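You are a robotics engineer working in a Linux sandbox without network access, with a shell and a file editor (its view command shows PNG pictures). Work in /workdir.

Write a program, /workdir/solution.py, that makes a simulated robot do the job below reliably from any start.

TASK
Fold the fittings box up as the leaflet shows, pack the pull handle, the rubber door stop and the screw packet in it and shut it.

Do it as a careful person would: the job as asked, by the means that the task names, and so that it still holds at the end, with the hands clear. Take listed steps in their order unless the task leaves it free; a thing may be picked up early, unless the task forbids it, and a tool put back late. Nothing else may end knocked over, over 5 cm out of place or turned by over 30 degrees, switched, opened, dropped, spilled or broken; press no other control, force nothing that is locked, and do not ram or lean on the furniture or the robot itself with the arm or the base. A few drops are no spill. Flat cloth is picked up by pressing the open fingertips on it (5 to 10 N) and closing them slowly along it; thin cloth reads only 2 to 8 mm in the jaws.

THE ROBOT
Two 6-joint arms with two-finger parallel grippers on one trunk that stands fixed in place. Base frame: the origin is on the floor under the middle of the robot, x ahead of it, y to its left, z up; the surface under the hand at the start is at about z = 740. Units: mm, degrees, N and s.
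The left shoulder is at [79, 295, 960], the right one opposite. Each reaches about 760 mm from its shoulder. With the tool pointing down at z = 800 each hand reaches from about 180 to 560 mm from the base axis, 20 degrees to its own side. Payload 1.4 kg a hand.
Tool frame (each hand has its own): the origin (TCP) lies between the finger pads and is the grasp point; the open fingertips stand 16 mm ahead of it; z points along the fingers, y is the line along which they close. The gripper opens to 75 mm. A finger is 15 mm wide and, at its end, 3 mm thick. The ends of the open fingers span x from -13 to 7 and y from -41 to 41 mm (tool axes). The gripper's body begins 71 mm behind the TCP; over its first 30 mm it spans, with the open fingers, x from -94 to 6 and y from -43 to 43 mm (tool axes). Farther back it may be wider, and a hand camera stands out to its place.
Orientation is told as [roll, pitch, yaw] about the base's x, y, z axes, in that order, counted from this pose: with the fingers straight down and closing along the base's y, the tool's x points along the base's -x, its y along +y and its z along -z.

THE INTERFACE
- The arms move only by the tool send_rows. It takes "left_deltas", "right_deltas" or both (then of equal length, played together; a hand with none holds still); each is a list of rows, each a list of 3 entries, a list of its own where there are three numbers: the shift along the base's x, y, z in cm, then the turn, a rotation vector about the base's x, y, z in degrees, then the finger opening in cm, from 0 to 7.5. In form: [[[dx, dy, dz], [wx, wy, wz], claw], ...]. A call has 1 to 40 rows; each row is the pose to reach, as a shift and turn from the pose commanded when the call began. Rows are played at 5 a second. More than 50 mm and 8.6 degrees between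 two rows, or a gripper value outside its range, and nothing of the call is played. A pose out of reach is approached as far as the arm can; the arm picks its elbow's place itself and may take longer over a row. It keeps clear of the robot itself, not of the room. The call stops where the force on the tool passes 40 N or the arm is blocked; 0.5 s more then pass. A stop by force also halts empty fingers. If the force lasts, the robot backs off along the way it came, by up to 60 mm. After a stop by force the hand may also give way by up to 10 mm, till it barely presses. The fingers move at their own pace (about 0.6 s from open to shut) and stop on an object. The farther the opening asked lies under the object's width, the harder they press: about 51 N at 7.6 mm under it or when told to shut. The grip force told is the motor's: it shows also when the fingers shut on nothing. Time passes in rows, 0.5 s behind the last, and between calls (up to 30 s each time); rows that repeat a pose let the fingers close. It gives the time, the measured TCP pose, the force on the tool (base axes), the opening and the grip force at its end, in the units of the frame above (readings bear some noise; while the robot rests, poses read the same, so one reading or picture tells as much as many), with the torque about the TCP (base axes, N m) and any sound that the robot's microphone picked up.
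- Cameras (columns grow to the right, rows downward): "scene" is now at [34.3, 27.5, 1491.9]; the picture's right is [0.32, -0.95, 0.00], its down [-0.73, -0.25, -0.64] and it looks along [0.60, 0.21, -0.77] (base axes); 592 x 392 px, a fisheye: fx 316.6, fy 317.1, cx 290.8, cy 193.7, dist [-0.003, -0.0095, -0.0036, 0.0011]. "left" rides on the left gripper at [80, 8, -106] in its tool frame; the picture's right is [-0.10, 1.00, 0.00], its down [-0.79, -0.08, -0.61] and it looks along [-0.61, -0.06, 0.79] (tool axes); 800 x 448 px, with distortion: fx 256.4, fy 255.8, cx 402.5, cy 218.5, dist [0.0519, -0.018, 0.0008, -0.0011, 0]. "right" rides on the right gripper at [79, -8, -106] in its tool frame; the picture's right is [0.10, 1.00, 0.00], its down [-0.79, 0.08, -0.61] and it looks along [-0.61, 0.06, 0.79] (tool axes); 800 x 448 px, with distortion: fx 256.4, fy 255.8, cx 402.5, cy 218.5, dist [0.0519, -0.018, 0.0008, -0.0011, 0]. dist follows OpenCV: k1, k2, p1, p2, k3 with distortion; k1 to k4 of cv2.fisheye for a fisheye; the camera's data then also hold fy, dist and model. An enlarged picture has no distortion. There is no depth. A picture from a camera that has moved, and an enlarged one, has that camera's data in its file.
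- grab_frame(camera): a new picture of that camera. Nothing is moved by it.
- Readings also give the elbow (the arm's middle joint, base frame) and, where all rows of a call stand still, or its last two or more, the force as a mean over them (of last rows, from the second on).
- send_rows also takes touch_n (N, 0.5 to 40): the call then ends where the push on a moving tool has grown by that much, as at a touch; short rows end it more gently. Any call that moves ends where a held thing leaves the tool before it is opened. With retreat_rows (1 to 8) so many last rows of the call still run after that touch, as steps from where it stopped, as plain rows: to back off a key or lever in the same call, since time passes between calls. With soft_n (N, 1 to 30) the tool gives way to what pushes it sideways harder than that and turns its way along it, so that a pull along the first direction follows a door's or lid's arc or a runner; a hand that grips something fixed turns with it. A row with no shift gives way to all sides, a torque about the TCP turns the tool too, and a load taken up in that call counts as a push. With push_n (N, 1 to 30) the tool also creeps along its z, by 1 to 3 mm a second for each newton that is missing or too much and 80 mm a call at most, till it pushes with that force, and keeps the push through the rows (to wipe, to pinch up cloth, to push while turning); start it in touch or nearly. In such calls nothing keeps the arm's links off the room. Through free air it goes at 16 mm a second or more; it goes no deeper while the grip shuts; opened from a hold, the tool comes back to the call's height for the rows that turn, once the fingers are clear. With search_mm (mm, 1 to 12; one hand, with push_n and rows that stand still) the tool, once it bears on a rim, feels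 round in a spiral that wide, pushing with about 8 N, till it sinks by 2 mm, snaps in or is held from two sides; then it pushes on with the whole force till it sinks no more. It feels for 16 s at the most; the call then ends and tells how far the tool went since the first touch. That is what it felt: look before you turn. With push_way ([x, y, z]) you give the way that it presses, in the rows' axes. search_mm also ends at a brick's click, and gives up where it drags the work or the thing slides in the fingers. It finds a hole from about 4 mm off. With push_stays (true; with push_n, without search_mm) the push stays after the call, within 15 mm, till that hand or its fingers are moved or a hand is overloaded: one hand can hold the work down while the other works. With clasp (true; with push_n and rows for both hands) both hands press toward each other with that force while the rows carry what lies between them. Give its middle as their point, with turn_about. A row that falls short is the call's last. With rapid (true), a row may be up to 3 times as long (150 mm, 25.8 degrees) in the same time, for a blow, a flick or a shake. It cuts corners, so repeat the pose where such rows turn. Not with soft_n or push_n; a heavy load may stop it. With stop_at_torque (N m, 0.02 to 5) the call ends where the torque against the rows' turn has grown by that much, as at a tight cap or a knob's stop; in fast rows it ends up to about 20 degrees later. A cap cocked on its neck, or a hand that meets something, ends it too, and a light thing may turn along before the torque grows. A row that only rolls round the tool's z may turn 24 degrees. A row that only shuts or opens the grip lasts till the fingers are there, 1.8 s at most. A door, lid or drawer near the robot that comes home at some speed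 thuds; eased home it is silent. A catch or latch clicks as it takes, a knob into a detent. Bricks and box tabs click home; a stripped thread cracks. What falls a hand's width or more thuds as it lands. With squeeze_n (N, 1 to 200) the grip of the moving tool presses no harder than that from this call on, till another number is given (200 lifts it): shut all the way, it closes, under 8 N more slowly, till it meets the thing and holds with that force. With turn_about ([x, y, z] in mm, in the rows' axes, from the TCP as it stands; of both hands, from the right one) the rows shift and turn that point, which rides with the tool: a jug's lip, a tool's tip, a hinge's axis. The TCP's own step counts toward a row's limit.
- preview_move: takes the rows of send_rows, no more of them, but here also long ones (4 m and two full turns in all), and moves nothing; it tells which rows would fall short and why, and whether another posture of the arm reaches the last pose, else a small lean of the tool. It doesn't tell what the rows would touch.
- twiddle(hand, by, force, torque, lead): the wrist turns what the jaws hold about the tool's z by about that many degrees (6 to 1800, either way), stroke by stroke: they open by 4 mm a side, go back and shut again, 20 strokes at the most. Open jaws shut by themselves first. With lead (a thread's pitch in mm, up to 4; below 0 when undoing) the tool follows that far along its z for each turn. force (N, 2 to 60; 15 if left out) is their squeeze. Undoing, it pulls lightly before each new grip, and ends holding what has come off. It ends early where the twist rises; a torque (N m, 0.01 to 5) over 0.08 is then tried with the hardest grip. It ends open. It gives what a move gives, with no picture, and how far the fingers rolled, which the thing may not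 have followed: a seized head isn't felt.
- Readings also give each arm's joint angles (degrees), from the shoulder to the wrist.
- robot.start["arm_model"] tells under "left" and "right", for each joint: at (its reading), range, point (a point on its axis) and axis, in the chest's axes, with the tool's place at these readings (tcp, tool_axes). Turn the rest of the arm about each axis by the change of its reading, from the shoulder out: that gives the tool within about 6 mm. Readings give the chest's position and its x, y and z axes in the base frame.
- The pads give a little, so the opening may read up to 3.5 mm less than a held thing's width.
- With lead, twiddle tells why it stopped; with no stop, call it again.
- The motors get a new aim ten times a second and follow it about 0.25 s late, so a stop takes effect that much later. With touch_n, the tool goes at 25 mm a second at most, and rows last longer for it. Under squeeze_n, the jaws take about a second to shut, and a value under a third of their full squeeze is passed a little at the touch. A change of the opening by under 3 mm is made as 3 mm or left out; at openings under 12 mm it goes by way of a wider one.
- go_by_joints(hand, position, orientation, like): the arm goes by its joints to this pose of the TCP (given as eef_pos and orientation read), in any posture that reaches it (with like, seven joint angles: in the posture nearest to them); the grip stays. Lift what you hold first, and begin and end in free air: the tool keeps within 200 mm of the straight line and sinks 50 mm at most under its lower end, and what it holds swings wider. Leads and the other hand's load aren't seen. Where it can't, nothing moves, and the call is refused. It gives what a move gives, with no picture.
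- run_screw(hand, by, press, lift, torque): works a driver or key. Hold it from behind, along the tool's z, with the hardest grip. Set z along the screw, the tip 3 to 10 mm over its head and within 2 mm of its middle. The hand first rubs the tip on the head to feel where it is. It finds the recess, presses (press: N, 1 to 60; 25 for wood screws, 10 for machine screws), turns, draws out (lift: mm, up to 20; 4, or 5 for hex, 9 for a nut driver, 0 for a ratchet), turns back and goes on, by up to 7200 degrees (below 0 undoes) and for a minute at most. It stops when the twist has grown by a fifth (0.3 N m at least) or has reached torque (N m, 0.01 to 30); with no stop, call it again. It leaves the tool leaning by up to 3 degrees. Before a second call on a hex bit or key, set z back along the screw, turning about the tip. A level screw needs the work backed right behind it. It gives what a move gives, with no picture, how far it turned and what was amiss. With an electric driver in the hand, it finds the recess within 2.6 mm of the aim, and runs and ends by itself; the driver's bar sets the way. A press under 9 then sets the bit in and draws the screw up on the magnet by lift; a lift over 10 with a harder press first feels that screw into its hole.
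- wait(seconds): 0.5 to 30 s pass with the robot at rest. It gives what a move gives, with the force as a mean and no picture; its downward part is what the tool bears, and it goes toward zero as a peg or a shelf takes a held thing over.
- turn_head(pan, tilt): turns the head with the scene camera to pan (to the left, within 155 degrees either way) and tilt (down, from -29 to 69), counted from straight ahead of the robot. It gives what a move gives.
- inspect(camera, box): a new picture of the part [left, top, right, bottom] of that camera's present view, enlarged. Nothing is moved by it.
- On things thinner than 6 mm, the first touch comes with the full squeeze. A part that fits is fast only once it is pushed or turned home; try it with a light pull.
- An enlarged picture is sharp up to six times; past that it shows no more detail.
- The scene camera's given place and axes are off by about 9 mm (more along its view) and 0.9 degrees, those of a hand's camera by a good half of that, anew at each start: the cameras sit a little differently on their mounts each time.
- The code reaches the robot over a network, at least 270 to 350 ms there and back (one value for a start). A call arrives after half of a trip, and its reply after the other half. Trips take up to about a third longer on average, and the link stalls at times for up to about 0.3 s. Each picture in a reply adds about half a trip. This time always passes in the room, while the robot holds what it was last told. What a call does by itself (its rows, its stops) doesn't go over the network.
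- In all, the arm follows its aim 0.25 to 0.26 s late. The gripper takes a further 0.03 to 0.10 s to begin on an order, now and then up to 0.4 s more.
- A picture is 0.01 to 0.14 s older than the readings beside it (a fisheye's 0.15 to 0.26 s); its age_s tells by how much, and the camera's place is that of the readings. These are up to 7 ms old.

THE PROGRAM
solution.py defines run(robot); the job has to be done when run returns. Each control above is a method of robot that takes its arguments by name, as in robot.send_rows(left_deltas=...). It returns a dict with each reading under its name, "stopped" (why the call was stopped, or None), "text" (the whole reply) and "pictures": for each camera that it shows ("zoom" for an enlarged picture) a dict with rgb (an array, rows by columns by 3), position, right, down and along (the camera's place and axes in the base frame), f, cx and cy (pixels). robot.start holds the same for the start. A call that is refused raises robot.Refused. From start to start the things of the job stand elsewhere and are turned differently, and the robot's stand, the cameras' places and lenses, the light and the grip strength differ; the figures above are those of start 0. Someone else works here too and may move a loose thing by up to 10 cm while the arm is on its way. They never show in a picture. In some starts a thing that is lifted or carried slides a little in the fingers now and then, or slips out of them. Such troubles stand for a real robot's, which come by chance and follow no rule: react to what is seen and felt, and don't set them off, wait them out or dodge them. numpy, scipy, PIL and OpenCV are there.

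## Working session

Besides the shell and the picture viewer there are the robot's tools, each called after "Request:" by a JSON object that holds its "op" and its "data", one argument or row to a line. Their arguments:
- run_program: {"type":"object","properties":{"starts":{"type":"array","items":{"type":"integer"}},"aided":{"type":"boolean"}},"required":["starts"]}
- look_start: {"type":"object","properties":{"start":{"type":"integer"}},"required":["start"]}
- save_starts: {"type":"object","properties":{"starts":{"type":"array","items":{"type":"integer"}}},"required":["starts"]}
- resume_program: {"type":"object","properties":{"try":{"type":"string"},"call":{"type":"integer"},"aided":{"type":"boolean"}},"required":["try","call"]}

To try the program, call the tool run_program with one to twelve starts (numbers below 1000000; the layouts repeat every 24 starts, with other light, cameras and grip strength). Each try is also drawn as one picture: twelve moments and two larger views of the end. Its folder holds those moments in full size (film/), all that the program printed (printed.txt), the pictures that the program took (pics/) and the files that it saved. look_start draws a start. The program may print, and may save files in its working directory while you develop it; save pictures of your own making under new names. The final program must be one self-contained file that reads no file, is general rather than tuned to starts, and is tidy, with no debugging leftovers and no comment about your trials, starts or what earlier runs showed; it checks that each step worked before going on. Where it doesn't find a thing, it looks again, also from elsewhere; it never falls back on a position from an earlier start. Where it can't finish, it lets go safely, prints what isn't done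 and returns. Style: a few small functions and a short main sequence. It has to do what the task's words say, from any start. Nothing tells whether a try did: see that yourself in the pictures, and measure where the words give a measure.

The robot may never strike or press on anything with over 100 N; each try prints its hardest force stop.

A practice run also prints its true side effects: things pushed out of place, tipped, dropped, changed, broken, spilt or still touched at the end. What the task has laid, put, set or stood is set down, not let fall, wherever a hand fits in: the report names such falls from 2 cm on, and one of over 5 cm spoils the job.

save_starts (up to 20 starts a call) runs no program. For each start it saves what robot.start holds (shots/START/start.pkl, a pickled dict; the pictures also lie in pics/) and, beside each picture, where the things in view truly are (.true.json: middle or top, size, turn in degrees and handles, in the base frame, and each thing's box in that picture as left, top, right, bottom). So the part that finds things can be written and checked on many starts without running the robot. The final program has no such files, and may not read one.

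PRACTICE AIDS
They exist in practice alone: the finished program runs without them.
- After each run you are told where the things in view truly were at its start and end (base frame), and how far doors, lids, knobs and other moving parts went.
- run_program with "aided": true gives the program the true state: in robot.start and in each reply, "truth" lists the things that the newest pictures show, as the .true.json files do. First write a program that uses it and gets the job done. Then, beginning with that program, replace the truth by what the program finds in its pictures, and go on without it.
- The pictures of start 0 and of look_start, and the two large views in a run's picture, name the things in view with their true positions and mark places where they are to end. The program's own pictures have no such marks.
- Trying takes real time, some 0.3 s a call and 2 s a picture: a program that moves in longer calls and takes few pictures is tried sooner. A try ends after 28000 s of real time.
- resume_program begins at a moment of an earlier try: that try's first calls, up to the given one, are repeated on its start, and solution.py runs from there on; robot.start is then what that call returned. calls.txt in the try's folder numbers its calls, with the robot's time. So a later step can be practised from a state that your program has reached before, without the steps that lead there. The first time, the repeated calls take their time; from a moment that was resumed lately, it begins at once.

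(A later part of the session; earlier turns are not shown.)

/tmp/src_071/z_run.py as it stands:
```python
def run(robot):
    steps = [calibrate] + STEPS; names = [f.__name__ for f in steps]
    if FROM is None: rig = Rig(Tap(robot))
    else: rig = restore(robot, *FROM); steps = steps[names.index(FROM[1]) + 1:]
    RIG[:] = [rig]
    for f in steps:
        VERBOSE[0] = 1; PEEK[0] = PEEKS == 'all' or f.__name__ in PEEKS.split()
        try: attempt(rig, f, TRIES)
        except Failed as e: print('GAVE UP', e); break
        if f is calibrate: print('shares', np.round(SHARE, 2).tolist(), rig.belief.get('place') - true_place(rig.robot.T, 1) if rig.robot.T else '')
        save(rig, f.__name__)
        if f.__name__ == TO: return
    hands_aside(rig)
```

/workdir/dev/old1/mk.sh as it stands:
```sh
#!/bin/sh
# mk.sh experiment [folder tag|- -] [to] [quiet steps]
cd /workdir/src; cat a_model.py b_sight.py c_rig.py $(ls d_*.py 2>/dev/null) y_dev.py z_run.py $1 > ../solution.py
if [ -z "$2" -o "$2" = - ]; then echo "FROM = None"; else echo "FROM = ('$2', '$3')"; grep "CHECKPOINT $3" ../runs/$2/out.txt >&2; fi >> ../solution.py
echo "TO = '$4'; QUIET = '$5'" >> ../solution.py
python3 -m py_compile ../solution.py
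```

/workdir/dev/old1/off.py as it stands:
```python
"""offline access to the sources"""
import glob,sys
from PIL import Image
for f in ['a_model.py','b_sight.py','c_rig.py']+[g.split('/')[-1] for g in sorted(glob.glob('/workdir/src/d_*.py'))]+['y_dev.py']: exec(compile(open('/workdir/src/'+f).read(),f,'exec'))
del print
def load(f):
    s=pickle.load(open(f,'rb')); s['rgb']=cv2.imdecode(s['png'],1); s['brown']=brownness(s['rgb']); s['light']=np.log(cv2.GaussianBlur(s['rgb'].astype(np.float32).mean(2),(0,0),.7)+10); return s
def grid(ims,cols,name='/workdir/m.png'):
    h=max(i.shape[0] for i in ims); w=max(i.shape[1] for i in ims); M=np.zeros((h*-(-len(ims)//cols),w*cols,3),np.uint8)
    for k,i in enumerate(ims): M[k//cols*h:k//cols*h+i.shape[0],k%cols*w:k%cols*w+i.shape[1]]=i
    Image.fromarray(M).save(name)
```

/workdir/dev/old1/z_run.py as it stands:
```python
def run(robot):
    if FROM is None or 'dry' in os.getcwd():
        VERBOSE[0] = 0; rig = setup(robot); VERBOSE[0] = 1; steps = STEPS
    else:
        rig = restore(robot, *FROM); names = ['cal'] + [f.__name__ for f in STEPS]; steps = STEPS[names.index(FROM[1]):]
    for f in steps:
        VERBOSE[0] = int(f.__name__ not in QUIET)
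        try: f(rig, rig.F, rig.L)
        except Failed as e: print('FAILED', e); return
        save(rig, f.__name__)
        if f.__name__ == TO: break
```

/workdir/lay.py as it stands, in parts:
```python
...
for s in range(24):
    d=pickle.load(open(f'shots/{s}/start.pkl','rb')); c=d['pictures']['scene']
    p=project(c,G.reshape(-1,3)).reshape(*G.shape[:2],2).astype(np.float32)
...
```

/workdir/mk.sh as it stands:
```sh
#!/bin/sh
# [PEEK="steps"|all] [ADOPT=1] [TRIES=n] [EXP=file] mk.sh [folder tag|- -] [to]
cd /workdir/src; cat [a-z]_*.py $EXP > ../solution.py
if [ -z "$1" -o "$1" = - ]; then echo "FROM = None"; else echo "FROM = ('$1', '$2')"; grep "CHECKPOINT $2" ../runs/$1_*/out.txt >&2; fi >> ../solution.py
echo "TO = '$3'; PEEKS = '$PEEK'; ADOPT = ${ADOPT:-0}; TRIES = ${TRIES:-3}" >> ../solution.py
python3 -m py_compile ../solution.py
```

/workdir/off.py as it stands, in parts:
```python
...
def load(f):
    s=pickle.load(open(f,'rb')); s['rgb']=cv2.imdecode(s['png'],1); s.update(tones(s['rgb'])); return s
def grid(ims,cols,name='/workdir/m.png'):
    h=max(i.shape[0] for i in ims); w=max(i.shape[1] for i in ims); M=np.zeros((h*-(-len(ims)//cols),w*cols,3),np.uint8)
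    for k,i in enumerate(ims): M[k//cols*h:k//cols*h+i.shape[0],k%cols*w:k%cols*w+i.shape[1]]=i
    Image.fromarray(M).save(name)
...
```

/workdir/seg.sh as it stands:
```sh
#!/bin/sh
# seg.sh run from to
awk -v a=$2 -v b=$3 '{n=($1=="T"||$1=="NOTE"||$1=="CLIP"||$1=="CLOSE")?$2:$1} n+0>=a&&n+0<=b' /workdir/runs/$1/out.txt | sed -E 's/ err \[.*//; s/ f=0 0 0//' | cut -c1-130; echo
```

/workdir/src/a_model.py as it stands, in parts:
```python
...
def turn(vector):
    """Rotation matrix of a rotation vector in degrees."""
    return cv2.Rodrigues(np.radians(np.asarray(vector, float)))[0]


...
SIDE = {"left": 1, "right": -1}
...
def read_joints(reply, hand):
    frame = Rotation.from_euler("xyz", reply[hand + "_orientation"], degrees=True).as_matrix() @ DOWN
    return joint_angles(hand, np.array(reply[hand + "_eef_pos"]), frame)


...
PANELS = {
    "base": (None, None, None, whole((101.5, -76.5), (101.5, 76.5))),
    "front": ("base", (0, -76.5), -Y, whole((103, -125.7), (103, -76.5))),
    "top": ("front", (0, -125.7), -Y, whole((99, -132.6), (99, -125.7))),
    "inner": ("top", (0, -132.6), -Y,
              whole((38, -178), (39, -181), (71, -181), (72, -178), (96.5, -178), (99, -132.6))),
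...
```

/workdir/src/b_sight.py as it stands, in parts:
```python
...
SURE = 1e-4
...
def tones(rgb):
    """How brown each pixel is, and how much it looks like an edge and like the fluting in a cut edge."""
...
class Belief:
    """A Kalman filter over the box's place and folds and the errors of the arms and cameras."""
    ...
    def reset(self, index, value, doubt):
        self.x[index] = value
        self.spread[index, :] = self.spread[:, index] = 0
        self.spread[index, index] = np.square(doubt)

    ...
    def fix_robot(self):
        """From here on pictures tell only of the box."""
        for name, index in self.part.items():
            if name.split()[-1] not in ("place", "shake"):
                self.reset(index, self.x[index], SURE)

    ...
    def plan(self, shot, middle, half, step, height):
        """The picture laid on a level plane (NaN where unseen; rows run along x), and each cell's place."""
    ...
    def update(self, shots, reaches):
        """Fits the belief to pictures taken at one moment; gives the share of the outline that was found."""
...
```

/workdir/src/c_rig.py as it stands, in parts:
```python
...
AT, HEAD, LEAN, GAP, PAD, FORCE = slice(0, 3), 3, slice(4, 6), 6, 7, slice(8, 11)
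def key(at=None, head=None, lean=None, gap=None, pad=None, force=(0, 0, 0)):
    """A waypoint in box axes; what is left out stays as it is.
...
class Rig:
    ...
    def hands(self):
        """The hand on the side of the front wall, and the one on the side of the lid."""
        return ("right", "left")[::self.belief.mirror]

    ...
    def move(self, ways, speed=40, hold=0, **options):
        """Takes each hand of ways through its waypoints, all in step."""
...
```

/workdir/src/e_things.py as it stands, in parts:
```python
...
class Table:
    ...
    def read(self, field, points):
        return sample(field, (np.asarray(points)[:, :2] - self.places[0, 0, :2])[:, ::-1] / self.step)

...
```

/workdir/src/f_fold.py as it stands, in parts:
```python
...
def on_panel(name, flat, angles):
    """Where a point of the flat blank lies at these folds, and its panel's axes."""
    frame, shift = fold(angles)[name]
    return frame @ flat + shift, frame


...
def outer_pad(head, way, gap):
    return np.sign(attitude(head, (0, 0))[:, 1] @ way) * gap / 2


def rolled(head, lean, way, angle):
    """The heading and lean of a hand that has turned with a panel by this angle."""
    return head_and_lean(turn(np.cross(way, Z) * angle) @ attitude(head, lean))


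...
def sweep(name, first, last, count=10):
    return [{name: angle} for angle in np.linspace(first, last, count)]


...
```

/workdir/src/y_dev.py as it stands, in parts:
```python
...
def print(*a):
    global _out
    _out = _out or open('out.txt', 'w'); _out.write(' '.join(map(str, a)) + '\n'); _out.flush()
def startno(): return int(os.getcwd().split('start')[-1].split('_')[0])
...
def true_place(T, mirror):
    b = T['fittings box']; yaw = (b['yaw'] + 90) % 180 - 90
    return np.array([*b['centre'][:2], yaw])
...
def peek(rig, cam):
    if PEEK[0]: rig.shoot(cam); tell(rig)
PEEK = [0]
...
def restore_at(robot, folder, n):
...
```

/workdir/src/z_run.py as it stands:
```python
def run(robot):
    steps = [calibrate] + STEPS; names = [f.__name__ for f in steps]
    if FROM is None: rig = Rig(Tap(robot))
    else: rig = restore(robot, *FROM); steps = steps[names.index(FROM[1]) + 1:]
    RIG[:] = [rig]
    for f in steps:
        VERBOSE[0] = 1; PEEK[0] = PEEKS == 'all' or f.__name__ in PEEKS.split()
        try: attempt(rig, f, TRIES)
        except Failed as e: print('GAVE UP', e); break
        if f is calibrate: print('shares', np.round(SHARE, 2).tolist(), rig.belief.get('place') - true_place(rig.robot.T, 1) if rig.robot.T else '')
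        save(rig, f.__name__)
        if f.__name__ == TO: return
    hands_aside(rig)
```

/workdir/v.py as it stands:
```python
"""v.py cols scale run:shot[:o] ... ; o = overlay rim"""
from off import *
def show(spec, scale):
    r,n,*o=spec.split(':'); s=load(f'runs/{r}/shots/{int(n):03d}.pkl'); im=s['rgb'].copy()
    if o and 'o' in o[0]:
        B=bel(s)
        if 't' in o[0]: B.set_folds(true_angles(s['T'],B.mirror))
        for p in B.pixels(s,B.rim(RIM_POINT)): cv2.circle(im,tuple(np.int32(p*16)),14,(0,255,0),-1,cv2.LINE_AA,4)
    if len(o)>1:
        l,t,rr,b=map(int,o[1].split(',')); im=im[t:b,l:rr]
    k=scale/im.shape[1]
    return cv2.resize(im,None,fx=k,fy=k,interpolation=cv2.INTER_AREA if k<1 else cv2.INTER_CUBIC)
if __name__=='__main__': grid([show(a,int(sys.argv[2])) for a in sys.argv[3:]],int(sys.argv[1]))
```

View /workdir/m.png

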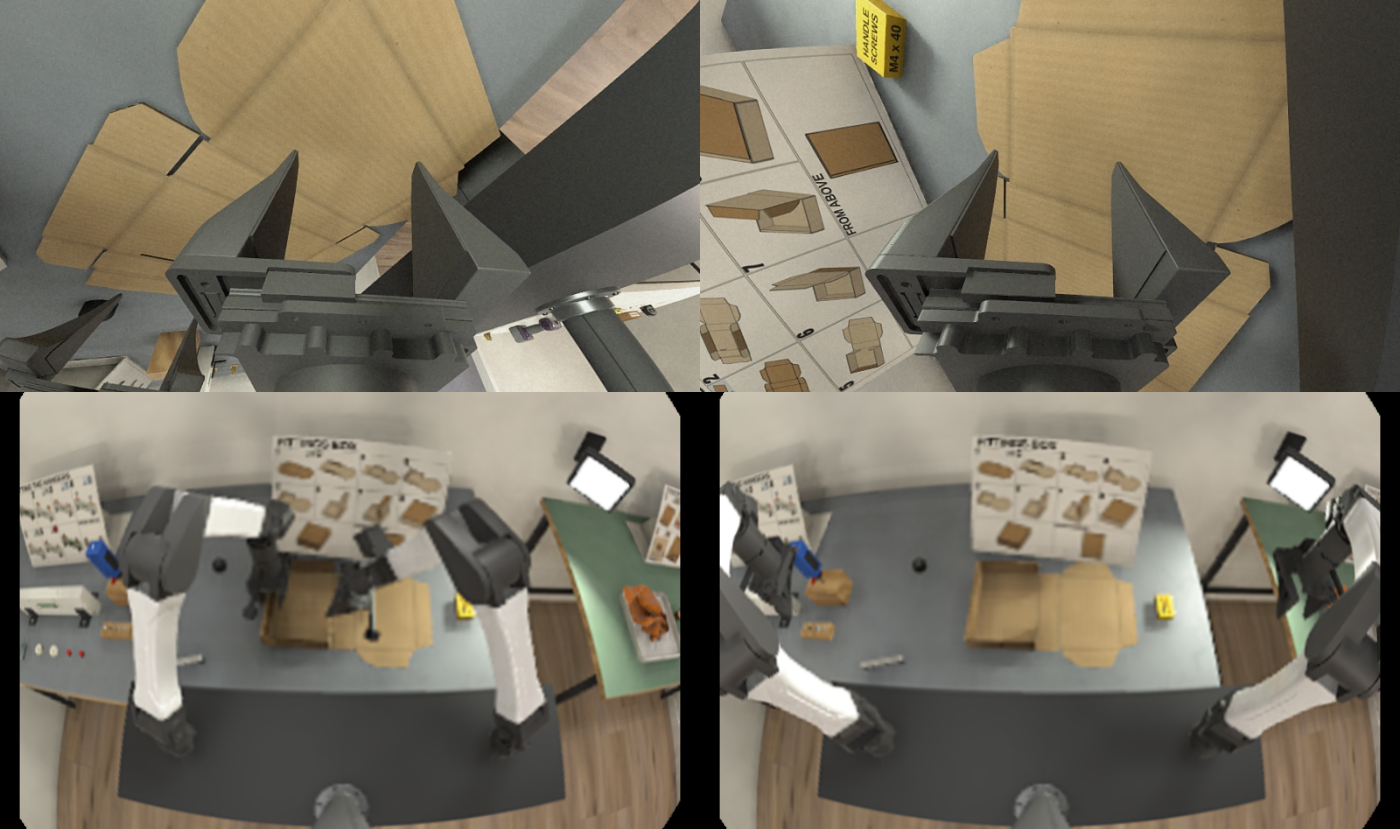

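```bash
cd /workdir; cat off.py; python3 - <<'E'
import glob,re
for s in range(24):
    r=sorted(d.split('/')[1] for d in glob.glob(f'runs/*_start{s}/ck_calibrate.pkl')); print(s,r[-1][:3],end='; ')
E
cat src/e_things.py
```

```text
"""offline access to the sources"""
import glob,sys
from PIL import Image
for f in [g.split('/')[-1] for g in sorted(glob.glob('/workdir/src/[a-y]_*.py'))]: exec(compile(open('/workdir/src/'+f).read(),f,'exec'))
del print
def load(f):
    s=pickle.load(open(f,'rb')); s['rgb']=cv2.imdecode(s['png'],1); s.update(tones(s['rgb'])); return s
def grid(ims,cols,name='/workdir/m.png'):
    h=max(i.shape[0] for i in ims); w=max(i.shape[1] for i in ims); M=np.zeros((h*-(-len(ims)//cols),w*cols,3),np.uint8)
    for k,i in enumerate(ims): M[k//cols*h:k//cols*h+i.shape[0],k%cols*w:k%cols*w+i.shape[1]]=i
    Image.fromarray(M).save(name)
import warnings; warnings.simplefilter('ignore')
def bel(s):
    B=Belief([0,0,0],s['mirror']); B.x=s['x'].copy(); B.fix_robot(); return B
0 075; 1 075; 2 075; 3 075; 4 074; 5 075; 6 074; 7 069; 8 074; 9 075; 10 071; 11 075; # ---------------------------------------------------------------- the things to be packed

Grip = namedtuple("Grip", "cost hand point frame pitch opening thing")
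PACKING_PITCH = 12
SEEN = 0.5
BLANK_ROOM = whole((105, -185), (155, -135), (155, 135), (142, 250), (88, 314))
WORK_ROOM = whole((55, -230), (55, -190), (105, -190), (135, -140), (600, -140), (600, 315), (45, 315), (45, 350))


class Table:
    """A plan of the table: how far each spot is from what lies or stands there, and from the room the box needs."""

    def __init__(self, rig):
        belief, self.step = rig.belief, 4
        rgb, self.places = belief.plan(rig.shoot("scene"), (420, 0), 640, self.step, 0)
        on_the_way = [(self.places.reshape(-1, 3) - (x, y, 0)) @ turn(yaw * Z) * (1, belief.mirror, 1)
                      for x, y, yaw in np.linspace(belief.get("place"), work_place(belief), 8)]
        covered = [within(BLANK_ROOM, points) for points in on_the_way] + [within(WORK_ROOM, on_the_way[-1])]
        covered = np.reshape(covered, (-1, *rgb.shape[:2]))
        off_box = self.step * distance_from(covered[0])
        self.free = bare_table(rgb, (off_box > 15) & (off_box < 50) & (self.places[..., 0] > 230)) | (off_box < 25)
        self.apart = self.step * distance_from(covered.any(0))
        self.short_of_table = self.places[..., 0] < belief.brink + 30
        rim = belief.rim(RIM_POINT)
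        self.walls = belief.to_base(rim[rim[:, 2] > 10])

    def read(self, field, points):
        return sample(field, (np.asarray(points)[:, :2] - self.places[0, 0, :2])[:, ::-1] / self.step)

    def room(self, thing, also_free=False):
        """How far each spot is from anything but this thing."""
        own = np.linalg.norm(self.places[..., :2] - thing.place[:2], axis=2) < max(thing.size) / 2 + 28
        return self.step * distance_from(~(self.free | own | also_free))

    def trust(self, thing):
        """1 if table or box lies round most of a thing that is seen, down to a half if none does."""
        return min(1, 0.5 + 0.8 * self.read(self.free.astype(float), girth(thing, 28)).mean())

    def in_the_way(self, thing):
        return self.read(self.apart, girth(thing)).min() < 6

    def clear_height(self, start, end):
        """The height at which the fingertips pass the box between two points."""
        near = cdist(self.walls[:, :2], np.linspace(start[:2], end[:2], 20)).min(1) < 120
        return self.walls[near, 2].max(initial=TABLE + 30) + 55

    def spare_spot(self, grip):
        """A free spot beside the box's room, where the same hand takes the thing easily."""
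        hand, length, width = grip.hand, max(grip.thing.size), grip.thing.size[1]
        apart = cv2.erode(self.apart, np.ones(((length - width) // self.step + 1, 1))) - width / 2
        reach = np.linalg.norm((self.places - shoulder(hand))[..., :2], axis=2)
        cost = (20 * np.maximum(0, 18 - apart) + 5 * np.maximum(0, abs(reach - 365) - 125)
                + 5 * np.maximum(0, abs(self.places[..., 1] - 290 * SIDE[hand]) - 130)
                + 5 * np.maximum(0, 280 + 2 * landing_pitch(grip) - self.places[..., 0])
                + 0.1 * np.linalg.norm(self.places[..., :2] - (400, 280 * SIDE[hand]), axis=2)
                - np.interp(self.room(grip.thing) - length / 2, (-60, 10, 80), (-300, 0, 40)))
        return self.places.reshape(-1, 3)[cost.argmin()]


def find_things(rig, table, missed):
    """Where and how the things lie; the hands' cameras look for what the head does not see."""
    found = {thing.name: thing for thing in WAYS_TO_LIE}
    for camera, side in (("scene", 1), ("scene", -1), *SIDE.items()):
        if camera == "scene":
            shot = rig.shoot(camera, (490, 270 * side), 340)
        elif any(thing.score < SEEN for thing in found.values()):
            rig.move({camera: [within_reach(rig, camera, np.array([420, 250 * side, TABLE + 250]), gap=75)]}, hold=1)
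            shot = rig.shoot(camera)
            hands_aside(rig)
        else:
            break
        spots = np.array(list(product(range(230, 800, 100), side * np.arange(50, 560, 100), [TABLE])))
        for thing in rig.belief.search_things(shot, spots):
            misses = sum(miss.name == thing.name and np.hypot(*(miss.place - thing.place)[:2]) < 25 for miss in missed)
            score = thing.score * table.trust(thing) * 0.9**misses
            if score > found[thing.name].score:
                found[thing.name] = thing._replace(score=score)
    for thing in found.values():
        if thing.score < SEEN:
            raise Failed(f"the {thing.name} was not found")
    return list(found.values())


def hand_parts(opening):
    """Where the hand's body, camera, wrist and fingers lie from the fingertips, and the room that each wants."""
    parts = np.array([[-90, 0, -90, 60], [90, 0, -125, 70], [65, 0, -185, 85]]
                     + [[0, side * (opening / 2 + 2 + back / 4), -back, 12] for side in (-1, 1) for back in (0, 18, 35)])
    return parts[:, :3], parts[:, 3]


def grips_on(thing):
    """The ways for either hand near it to take a thing; upright, square and narrow ones cost least."""
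    hands = [hand for hand, side in SIDE.items() if thing.place[1] * side > -60]
    for hand, (across, width), side, skew, pitch, roll in product(
            hands, thing.grips.items(), (0, 180), (0, -10, 10, -20, 20),
            (PACKING_PITCH, 0, 20, 28, 36, 43, 50), (0, -10, 10, -20, 20, -28, 28)):
        head, slant = thing.place[2] + across + side + skew, abs(np.sin(np.radians(roll)))
        if width * slant < 8 and width + abs(skew) / 2 <= 65 and abs(head % 360 - 180) <= 130:
            ahead = -turn(head * Z) @ X
            frame = turn(roll * ahead) @ attitude(head, pitch * ahead)
            point = np.array([*thing.place[:2], TABLE + 2 + (width / 2 + 15) * slant])
            point += 6 * frame[:, 2] * (1, 1, 0) - ahead * max(0, pitch - 40)
            cost = abs(pitch - PACKING_PITCH) + 2 * abs(roll) + 1.5 * abs(skew) + 1.5 * max(0, width - 40)
            yield Grip(cost, hand, point, frame, pitch, min(75, width + abs(skew) / 2 + 30), thing)


def plan_grips(table, thing, things):
    """Grips on a thing, the best first: within the joints' ranges and clear of the box and of other things."""
    room, grips = table.room(thing, table.short_of_table), []
    solids = KDTree(np.concatenate([table.walls] + [girth(other) for other in things if other is not thing]))
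    for grip in grips_on(thing):
        q = joint_angles(grip.hand, grip.point - grip.frame @ TIP, grip.frame)
        beyond = np.maximum(0, [24 - q[2], *(abs(q[3:]) - (82, 82, 105))]).sum() + abs(allowed(grip.hand, q) - q).sum()
        parts, wanted = hand_parts(grip.opening)
        parts = grip.point + parts @ grip.frame.T
        lowness = np.interp(parts[:, 2] - TABLE, (50, 110, 200), (1.25, 0.25, 0.1))
        crowding = (np.maximum(0, wanted - table.read(room, parts)) @ lowness
                    + 150 * np.maximum(0, 1 - solids.query(parts)[0] / wanted).sum())
        grips.append(grip._replace(cost=grip.cost + abs(q[5]) / 20 + 30 * beyond + crowding))
    return sorted(grips, key=lambda grip: grip.cost)


def holds(rig, hand):
    return rig.gap(hand) > 1.5


def clear_of_body(rig, grip):
    """If the arm gets to a grip without meeting the robot, with some room to spare."""
    inward = unit((shoulder(grip.hand) - grip.point) * (1, 1, 0))
    q = joint_angles(grip.hand, grip.point + 8 * inward - 6 * Z - grip.frame @ TIP, grip.frame)
    rows = [rig.delta(grip.hand, rig.command[grip.hand], np.r_[allowed(grip.hand, q), 75])]
    return "would meet" not in rig.robot.preview_move(**{grip.hand + "_deltas": rows})["text"]


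def raised(rig, hand, point, frame, height):
    return within_reach(rig, hand, np.array([*point[:2], max(point[2], height)]), frame)


def pick_up(rig, table, grips):
    """Takes a thing, if the hand's camera still sees it there on the way down; gives the grip, or None."""
    grip = next((grip for grip in grips[:60] if clear_of_body(rig, grip)), grips[0])
    hand, thing, ahead = grip.hand, grip.thing, grip.frame[:, 2]
    over = grip.point - (35 + thing.size[2]) * ahead + 25 * Z
    high = raised(rig, hand, over, grip.frame, table.clear_height(over, shoulder(hand)))
    hover = within_reach(rig, hand, over, grip.frame)
    rig.move({hand: [above_shoulder(rig, hand), key(gap=75), high, hover]}, hold=1)
    for back in (15 + thing.size[2], 0):
        thing = rig.belief.check_thing(rig.shoot(hand), thing)
        if thing.score < 0.8 * SEEN:
            rig.move({hand: [hover, high]})
            return None
        point = grip.point + thing.place - grip.thing.place
        rig.move({hand: [rig.base_key(point - back * ahead, grip.frame, grip.opening)]}, 18, hold=1)
    rig.grasp(hand, 15)
    rig.move({hand: [hover, high]}, 20)
    return grip if holds(rig, hand) else None


def set_down(rig, table, grip, point, frame):
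    """Carries a thing to over a point, lowers it there and lets go; tells if it stayed in the fingers so long."""
    hand, start = grip.hand, rig.belief.to_base(rig.where(grip.hand))
    height, near = table.clear_height(start, point), within_reach(rig, hand, point + 55 * Z, frame)
    rig.move({hand: [raised(rig, hand, start, grip.frame, height), raised(rig, hand, point, frame, height)]}, 30)
    if holds(rig, hand):
        rig.move({hand: [near, within_reach(rig, hand, point, frame)]}, 18, hold=2)
    held = holds(rig, hand)
    if held:
        rig.move({hand: [key(gap=min(75, rig.gap(hand) + 16))]}, hold=2)
    rig.move({hand: [near] * held + [raised(rig, hand, point, frame, table.clear_height(point, shoulder(hand)))]}, 30)
    return held


def landing_pitch(grip):
    """The pitch at which a thing is put down beside the box; one that stood on end is tipped till it lies."""
    if on_end(grip.thing):
        return grip.pitch + (32 if grip.pitch < 20 else -32)
    return min(grip.pitch, 10 + grip.pitch / 2)


def move_aside(rig, table, grip):
    set_down(rig, table, grip, table.spare_spot(grip) + Z, attitude(180, (landing_pitch(grip), 0)))


def picked_up(rig, wanted):
    """Picks up the wanted things, the far ones last, till a new look shows none."""
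    missed = []
    for _ in range(10):
        hands_aside(rig)
        look(rig)
        table = Table(rig)
        things = find_things(rig, table, missed)
        choices = [plan_grips(table, thing, things) for thing in things if wanted(table, thing)]
        if not choices:
            return
        grips = min(choices, key=lambda grips: max(20, grips[0].pitch))
        rig.laid.discard(grips[0].thing.name)
        grip = pick_up(rig, table, grips)
        if grip:
            yield table, grip
        else:
            missed.append(grips[0].thing)
    raise Failed(f"the {grips[0].thing.name} could not be brought to its place")


def clear_table(rig):
    """Moves things that lie in the box's room to within easy reach beside it."""
    for table, grip in picked_up(rig, Table.in_the_way):
        move_aside(rig, table, grip)


def place_box(rig):
    """Draws the box to its work place, aiming past it by what the box lagged behind the fingers before."""
    goal = work_place(rig.belief)
    for lag in (0, 0.7, 0.7, 1, 1):
        if out_of_place(rig.belief) > 1:
            slide_box(rig, goal + lag * np.clip(goal - rig.belief.get("place"), (-20, -20, -5), (20, 20, 5)))
    if out_of_place(rig.belief) > 1:
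        raise Failed("the box could not be drawn into reach")


def packed(rig, thing):
    """If a thing was laid in the box and lies there, clear of where the flap and the wings come down."""
    return thing.name in rig.laid and (abs(rig.belief.to_box(girth(thing))[:, :2] - (0, 10)) < (86, 64)).all()


def pack(rig):
    """Lays the things in the box; one that has to be taken at a slant is first put down within easy reach."""
    for table, grip in picked_up(rig, lambda _, thing: on_end(thing) or not packed(rig, thing)):
        frame = turn(rig.belief.get("place")[2] * Z) @ attitude(180, ((grip.pitch + 3 * PACKING_PITCH) / 4, 0))
        if grip.pitch > 20 or on_end(grip.thing):
            move_aside(rig, table, grip)
        elif set_down(rig, table, grip, rig.belief.to_base((*PLACES_IN_BOX[grip.thing.name], CARD + 1)), frame):
            rig.laid.add(grip.thing.name)

Traceback (most recent call last):
  File "<stdin>", line 3, in <module>
IndexError: list index out of range
```

```bash
cd /workdir; cat > /tmp/lf.py <<'E'
from off import *
ims=[]
for s in range(24):
    st=pickle.load(open(f'shots/{s}/start.pkl','rb')); shot=st['pictures']['scene']
    T={t['name']:t for t in json.load(open(glob.glob(f'shots/{s}/**/*scene*.true.json',recursive=True)[0]))}
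    m=-1 if s in (2,3,4,10,13,15,16,18,21) else 1
    shot=dict(shot,name='scene',axes=np.array([shot[k] for k in ("right","down","along")]),joints={h:(read_joints(st,h),np.zeros(6)) for h in SIDE},gaps={h:75 for h in SIDE},**tones(shot['rgb']))
    tp=true_place(T,m); B=Belief(tp,m,185); B.reset(B.part['place'],tp,SURE)
    sh=B.update([shot],(8,5,3,2))
    B.hidden=lambda s,p: np.zeros(len(p),bool)
    rgb,pl=B.plan(shot,(420,0),560,2,0); im=np.nan_to_num(rgb).astype(np.uint8)
    row=lambda x:int((x-420+560)/2)
    for x,c in((540,(255,0,0)),(580,(0,255,0)),(620,(0,0,255))): im[row(x),::3]=c
    im=np.ascontiguousarray(im[row(470):row(700),30:-30][::-1,::-1])
    cv2.putText(im,f'{s} m{m} {tp[0]:.0f}',(5,108),0,.5,(255,255,0),1); ims.append(im)
grid(ims,3)
E
PYTHONPATH=. python3 /tmp/lf.py
```

```text
Traceback (most recent call last):
  File "/tmp/lf.py", line 1, in <module>
    from off import *
  File "/workdir/off.py", line 4, in <module>
    for f in [g.split('/')[-1] for g in sorted(glob.glob('/workdir/src/[a-y]_*.py'))]: exec(compile(open('/workdir/src/'+f).read(),f,'exec'))
                                                                                       ~~~~^^^^^^^^^^^^^^^^^^^^^^^^^^^^^^^^^^^^^^^^^^^^^^^^^^
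  File "a_model.py", line 5, in <module>
    del print
ModuleNotFoundError: No module named 'cv2'
```

View /workdir/m.png

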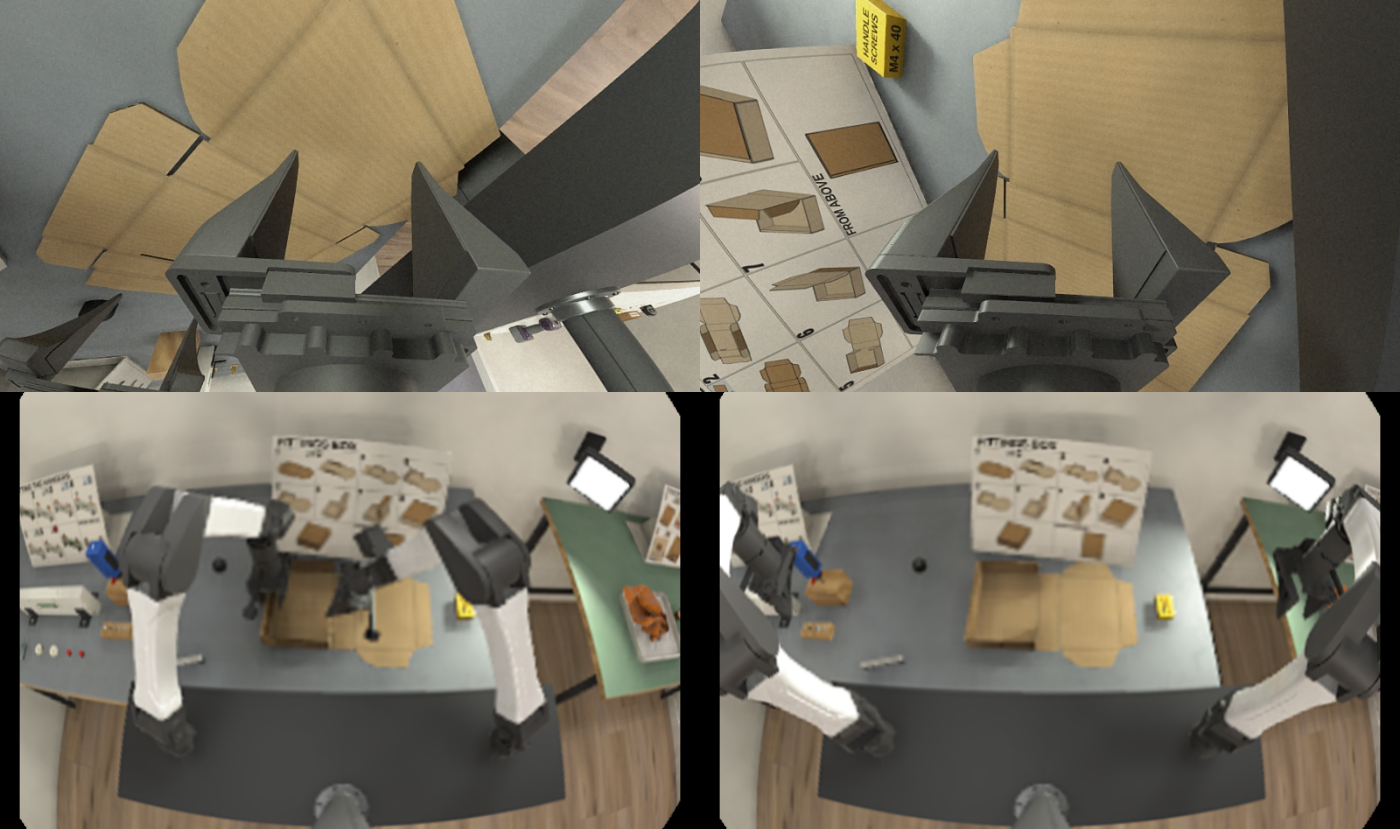

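```bash
cd /workdir; cp /tmp/lf.py lf.py; python3 lf.py && echo ok
```

```text
Traceback (most recent call last):
  File "/workdir/lf.py", line 5, in <module>
    T={t['name']:t for t in json.load(open(glob.glob(f'shots/{s}/**/*scene*.true.json',recursive=True)[0]))}
       ~^^^^^^^^
TypeError: string indices must be integers, not 'str'
```

```bash
cd /workdir; sed -i "s/recursive=True)\[0\]))}/recursive=True)[0]))['things']}/" lf.py; python3 lf.py && echo ok
```

```text
ok
```

View /workdir/m.png

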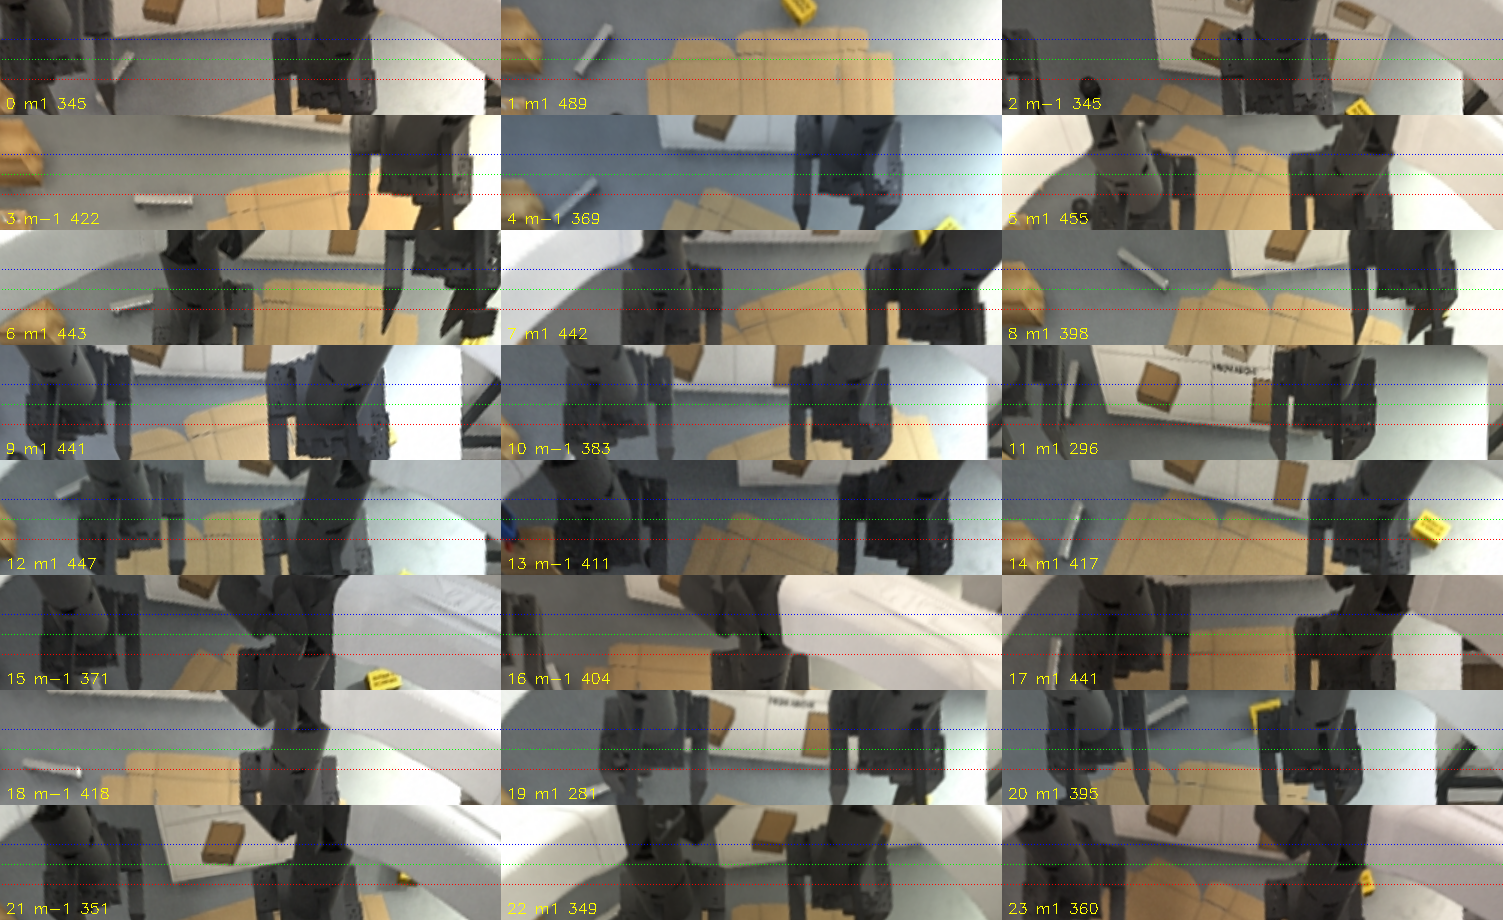

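```bash
cd /workdir; grep CHECK runs/075_start11/out.txt | head -4; n=$(grep "CHECKPOINT clear_table" runs/075_start11/out.txt | cut -d' ' -f3); ./seg.sh 075_start11 $n $((n+34)); ls runs/075_start11/shots | tr '\n' ' ' | cut -c1-420
```

```text
CHECKPOINT calibrate 25 t=53
CHECKPOINT clear_table 46 t=99
CHECKPOINT place_box 56 t=148
CHECKPOINT fold_sides 91 t=249
47 r at=35 -45 23 o=167 0 0 d=-3 4 0 F=1 0 -2 g=0
47 l at=35 195 23 o=167 0 0 d=-2 0 0 F=0 1 -2 g=0
48 r at=91 -187 3 o=167 0 0 d=2 -10 -2 f=1 -4 -6 F=6 -3 -6 g=0
48 l at=144 47 3 o=167 0 0 d=6 -5 2 f=2 -3 -6 F=6 -7 -8 g=0
49 r at=91 -187 93 o=167 0 0 d=3 2 2 F=-1 0 2 g=0
49 l at=144 47 93 o=167 0 0 d=1 -1 0 F=0 0 2 g=0
50 l at=49 437 250 o=167 0 0 d=-2 0 0 F=4 3 3 g=0
50 r at=-157 -480 250 o=167 0 0 d=-2 -4 1 F=2 -3 3 g=0
   T 51 x=372 y=-52 yaw=3 | saw  fit 0.99
52 r at=-4 -45 23 o=178 0 0 d=-3 3 0 F=0 0 -1 g=0
52 l at=5 195 23 o=178 0 0 d=-3 -3 1 F=0 0 -2 g=0
53 r at=27 -88 3 o=178 0 0 d=3 -11 -2 f=2 -3 -6 F=5 -1 -7 g=0
53 l at=50 151 3 o=178 0 0 d=4 -3 3 f=3 -3 -6 F=7 -7 -7 g=0
54 r at=27 -88 93 o=178 0 0 d=0 1 1 F=1 1 3 g=0
54 l at=50 151 93 o=178 0 0 d=2 0 -1 F=0 0 2 g=0
55 l at=-103 531 250 o=178 0 0 d=-1 1 0 F=3 3 3 g=0
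55 r at=-137 -408 250 o=178 0 0 d=-1 -2 0 F=4 -3 2 g=0
   T 56 x=393 y=-82 yaw=-2 | saw  fit 0.95
57 l at=-15 55 13 o=180 0 -38 d=-3 0 1 F=0 -2 -2 g=0
58 l at=-15 55 3 o=180 0 -38 d=-3 3 1 f=0 0 -22 F=1 -1 -26 g=0
   T 59  | saw  fit 0.93
60 r at=94 -50 13 o=270 -2 20 d=-7 0 0 F=0 0 -3 g=64
61 r at=94 -50 3 o=270 -2 20 d=-9 -3 -6 f=-4 0 -23 F=0 1 -27 g=54
62 r at=98 -50 3 o=274 23 21 d=-3 -1 -4 f=-2 0 -18 F=-7 -2 -11 g=43
63 r at=98 -50 3 o=279 45 22 d=-8 -2 -9 f=0 0 -14 F=0 -1 -15 g=38
64 r at=94 -50 48 o=270 0 20 d=1 0 -1 F=7 2 -1 g=64
65 r at=157 -50 8 o=270 -2 20 d=-5 -2 -4 F=0 0 -2 g=70
66 r at=71 -50 22 o=270 0 20 d=-52 -17 -18 f=-4 0 -6 F=-4 0 -2 g=70
67 r at=123 -50 94 o=270 0 20 d=3 -1 2 F=0 0 3 g=70
68 r at=0 -205 115 o=270 0 0 d=0 0 0 F=-4 -2 -1 g=70
   T 69 fs=10 | saw fs=8 fit 0.94
70 r at=94 -50 13 o=270 -2 20 d=-3 1 0 F=-1 -1 -3 g=64
71 r at=94 -50 3 o=270 -2 20 d=-8 -3 -6 f=-4 0 -23 F=-3 0 -25 g=52
72 r at=98 -50 3 o=274 23 21 d=-5 -1 -4 f=-2 0 -18 F=-7 -1 -12 g=43
73 r at=98 -50 3 o=279 45 22 d=-5 0 -5 f=0 0 -14 F=1 0 -17 g=42
74 r at=94 -50 48 o=270 0 20 d=2 -1 -1 F=6 2 0 g=64
75 r at=157 -50 8 o=270 -2 20 d=-3 0 -2 F=-1 1 -2 g=70
76 r at=71 -50 22 o=270 0 20 d=0 1 4 f=-4 0 -6 F=-6 0 -6 g=70
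77 r at=71 -50 22 o=270 0 20 d=0 1 1 f=-4 0 -7 F=1 2 -10 g=70
78 r at=123 -50 94 o=270 0 20 d=0 -1 1 F=1 0 2 g=70
79 r at=0 -205 115 o=270 0 0 d=0 -1 -1 F=-4 -1 -1 g=70
   T 80 fs=76 | saw fs=74 fit 0.94

003.pkl 004.pkl 007.pkl 008.pkl 010.pkl 011.pkl 013.pkl 014.pkl 016.pkl 017.pkl 019.pkl 020.pkl 022.pkl 023.pkl 025.pkl 026.pkl 027.pkl 028.pkl 029.pkl 032.pkl 034.pkl 043.pkl 044.pkl 045.pkl 046.pkl 051.pkl 056.pkl 059.pkl 069.pkl 080.pkl 090.pkl 094.pkl 095.pkl 104.pkl 105.pkl 114.pkl 118.pkl 119.pkl 128.pkl 129.pkl 138.pkl 142.pkl 150.pkl 153.pkl 157.pkl 159.pkl 163.pkl 166.pkl 168.pkl 170.pkl 172.pkl 174.pkl 176.
```

```bash
cd /workdir; python3 v.py 2 760 075_start11:056:n 075_start11:080:n
```

```text
(no output)
```

View /workdir/m.png

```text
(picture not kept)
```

```bash
cd /workdir; python3 - <<'E'
import glob,re
for d in sorted(glob.glob('runs/07[15]_start*')):
    L=open(d+'/out.txt').read().split('\n'); o=[]
    for i,l in enumerate(L):
        m=re.match(r'(\d+) . at=(-?9[04]) (-50|228) 3 o=\S+ (\S+) \S+ d=(\S+) .*g=(\d+)',l)
        if m: o.append(f"{'f' if m[2][0]!='-' else 'n'}{'s' if m[3]=='-50' else 'w'}({m[5]},{m[6]},{L[i+1].split('g=')[-1][:3]})")
        m=re.match(r'(\d+) . at=(-?1[45]\d) (-50|228) [58] o=.* d=(\S+) \S+ (\S+)',l)
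        if m:
            e=re.search(r'd=(\S+)',L[i+1]); o.append(f"b{m[4]},{m[5]}"+(' MISS' if e and abs(int(e[1]))>30 else '')+';')
    print(d[5:],*o)
E
```

```text
071_start10 fs(-8,51,37) b-3,-2 MISS; fs(-9,53,41) b-3,-3; ns(0,53,45) b-2,0; fw(-5,44,26) fw(-6,26,28) fw(-7,28,56) b-2,-1 MISS; b-2,-2 MISS; b-2,-2 MISS; b-2,-2; nw(0,45,36) nw(-3,36,31) nw(-3,31,56) b-2,0;
071_start18 fs(-5,54,44) b-3,-3; ns(1,54,45) b-2,0; fw(-8,48,36) fw(-3,36,33) fw(-5,33,56) b-3,-2; nw(0,46,38) nw(-1,38,36) nw(-1,36,56) b0,0;
071_start19 fs(-8,57,26) fs(-10,60,44) b-4,-3; ns(1,48,45) b-1,0; fw(-6,46,18) fw(-10,18,56) fw(-7,48,19) fw(-9,19,56) fw(-3,42,32) fw(-2,32,29) fw(-9,29,56) b-1,0; nw(-1,45,0) nw(17,0,56) nw(0,46,36) nw(-2,36,31) nw(-3,31,56) b0,0;
071_start2 fs(-7,54,45) b-2,-2; ns(1,54,45) b0,1; fw(-12,56,0) fw(-25,0,56) fw(-13,53,39) fw(-4,39,28) fw(-5,28,56) b-6,1; nw(0,44,37) nw(-1,37,36) nw(-3,36,56) b-1,-1;
071_start3 fs(-9,54,43) b-4,-1; ns(1,55,45) b-1,1; fw(-8,46,36) fw(-3,36,33) fw(-4,33,56) b-4,-2; nw(0,47,38) nw(-1,38,36) nw(-1,36,56) b-1,0;
071_start9 fs(-9,55,15) fs(-12,56,44) b-4,-4; ns(0,51,45) b-1,0; fw(-8,46,34) fw(-1,34,28) fw(-7,28,56) b-2,0 MISS; b0,-1; nw(0,43,36) nw(-3,36,34) nw(-2,34,56) b0,0;
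075_start0 fs(-7,51,42) b-3,-1; ns(1,53,45) b-3,0; fw(-8,46,35) fw(-1,35,28) fw(-7,28,56) b-4,-3; nw(0,44,36) nw(-1,36,28) nw(1,28,56) b-1,-1 MISS; nw(1,39,35) nw(2,35,31) nw(2,31,56) b-2,0;
075_start1 fs(-7,57,29) fs(-9,58,44) b-3,-2; ns(2,52,45) b0,0; fw(-9,48,35) fw(-3,35,28) fw(-9,28,56) b-5,-2; nw(-2,43,37) nw(-2,37,34) nw(-3,34,56) b-2,-1;
075_start11 fs(-9,54,43) b-5,-4 MISS; fs(-8,52,43) b-3,-2; ns(1,54,44) b-1,-1; fw(-8,44,36) fw(-2,36,34) fw(-2,34,56) b-4,1; nw(0,45,38) nw(-1,38,36) nw(-1,36,56) b-2,0;
075_start2 fs(-7,55,45) b-2,-4; ns(2,53,45) b1,0; fw(-3,28,0) fw(-11,0,56) fw(-14,55,36) fw(-4,36,28) fw(-9,28,56) b-7,-3 MISS;
075_start20 fs(-7,52,42) b-3,-2 MISS; fs(-7,51,43) b-2,-2; ns(1,55,45) b-2,0; fw(-8,45,34) fw(-2,34,30) fw(-6,30,56) b-3,-1; nw(-1,44,36) nw(-2,36,34) nw(-2,34,56) b-2,-1;
075_start3 fs(-8,54,43) b-2,-1; ns(1,53,45) b-2,1; fw(-8,47,36) fw(-3,36,34) fw(-4,34,56) b-4,-1; nw(-2,44,38) nw(-2,38,36) nw(-1,36,56) b-3,-1;
075_start5 fs(-6,54,44) b-3,-2; ns(3,50,45) b-1,0; fw(-7,45,35) fw(-2,35,28) fw(-8,28,56) b-2,-1; nw(0,47,36) nw(-4,36,34) nw(-4,34,56) b-2,-2;
075_start9 fs(-8,52,24) fs(-9,56,43) b-2,-1; ns(0,50,45) b1,1; fw(-9,46,34) fw(-1,34,28) fw(-7,28,56) b-1,-1; nw(0,43,37) nw(-2,37,34) nw(-2,34,56) b0,0;
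```

```bash
cd /workdir; grep -n -B2 -A1 -m1 "at=157 -50 8" runs/075_start20/out.txt; cat > /tmp/x.py <<'E'
def run(robot):
    n={20:N20,11:64}[startno()]
    rig=restore_at(robot,'075',n); PEEK[0]=1; hand=rig.hands()[0]
    name,edge,head,lean,force,wedge='far side',(150.5,-50),270,(0,20),7,2
    poses=sweep(name,22,148)
    way, path = PANELS[name][2], []
    for share, angles in zip(np.linspace(0, 1, len(poses)), poses):
        at, frame = on_panel(name, [*edge, 0], angles)
        tilt = -wedge * max(0, 1 - 2.5 * share)
        pose, finger = rolled(head, lean, way, tilt), turn(np.cross(way, Z) * tilt) @ Z
        at = at - 2 * frame @ way - 10 * (finger if frame[:, 2] @ finger > 0 else frame @ way)
        path.append(key([*at[:2], max(at[2], 2)], *pose, force=frame[:, 2] * force * (0.25 + 0.75 * share)))
    at = path[0][AT] + (11 + wedge / 5) * way
    peek(rig,hand)
    rig.move({hand: [key(at + 35 * Z, path[0][HEAD], path[0][LEAN], 70, outer_pad(head, way, 70)), key(at)]})
    peek(rig,hand)
    rig.move({hand: path[:1]}, 14); peek(rig,hand)
    rig.move({hand: path[1:3]}, 14); peek(rig,hand)
E
n=$(grep -m1 "at=157 -50 8" runs/075_start20/out.txt | cut -d' ' -f1); echo $((n-1)); sed -i "s/N20/$((n-1))/" /tmp/x.py; EXP=/tmp/x.py ./mk.sh - -
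```

```text
81-80 r at=98 -50 3 o=279 45 22 d=-9 -5 -10 f=0 0 -14 F=0 1 -16 g=36
82-81 r at=94 -50 48 o=270 0 20 d=3 -1 -1 f=0 0 0 F=8 1 0 g=64
83:82 r at=157 -50 8 o=270 -2 20 d=-3 -1 -2 f=0 0 0 F=-1 1 -2 g=70
84-83 r at=71 -50 22 o=270 0 20 d=-55 -16 -19 f=-4 0 -6 F=-3 -1 -2 g=70
81
```

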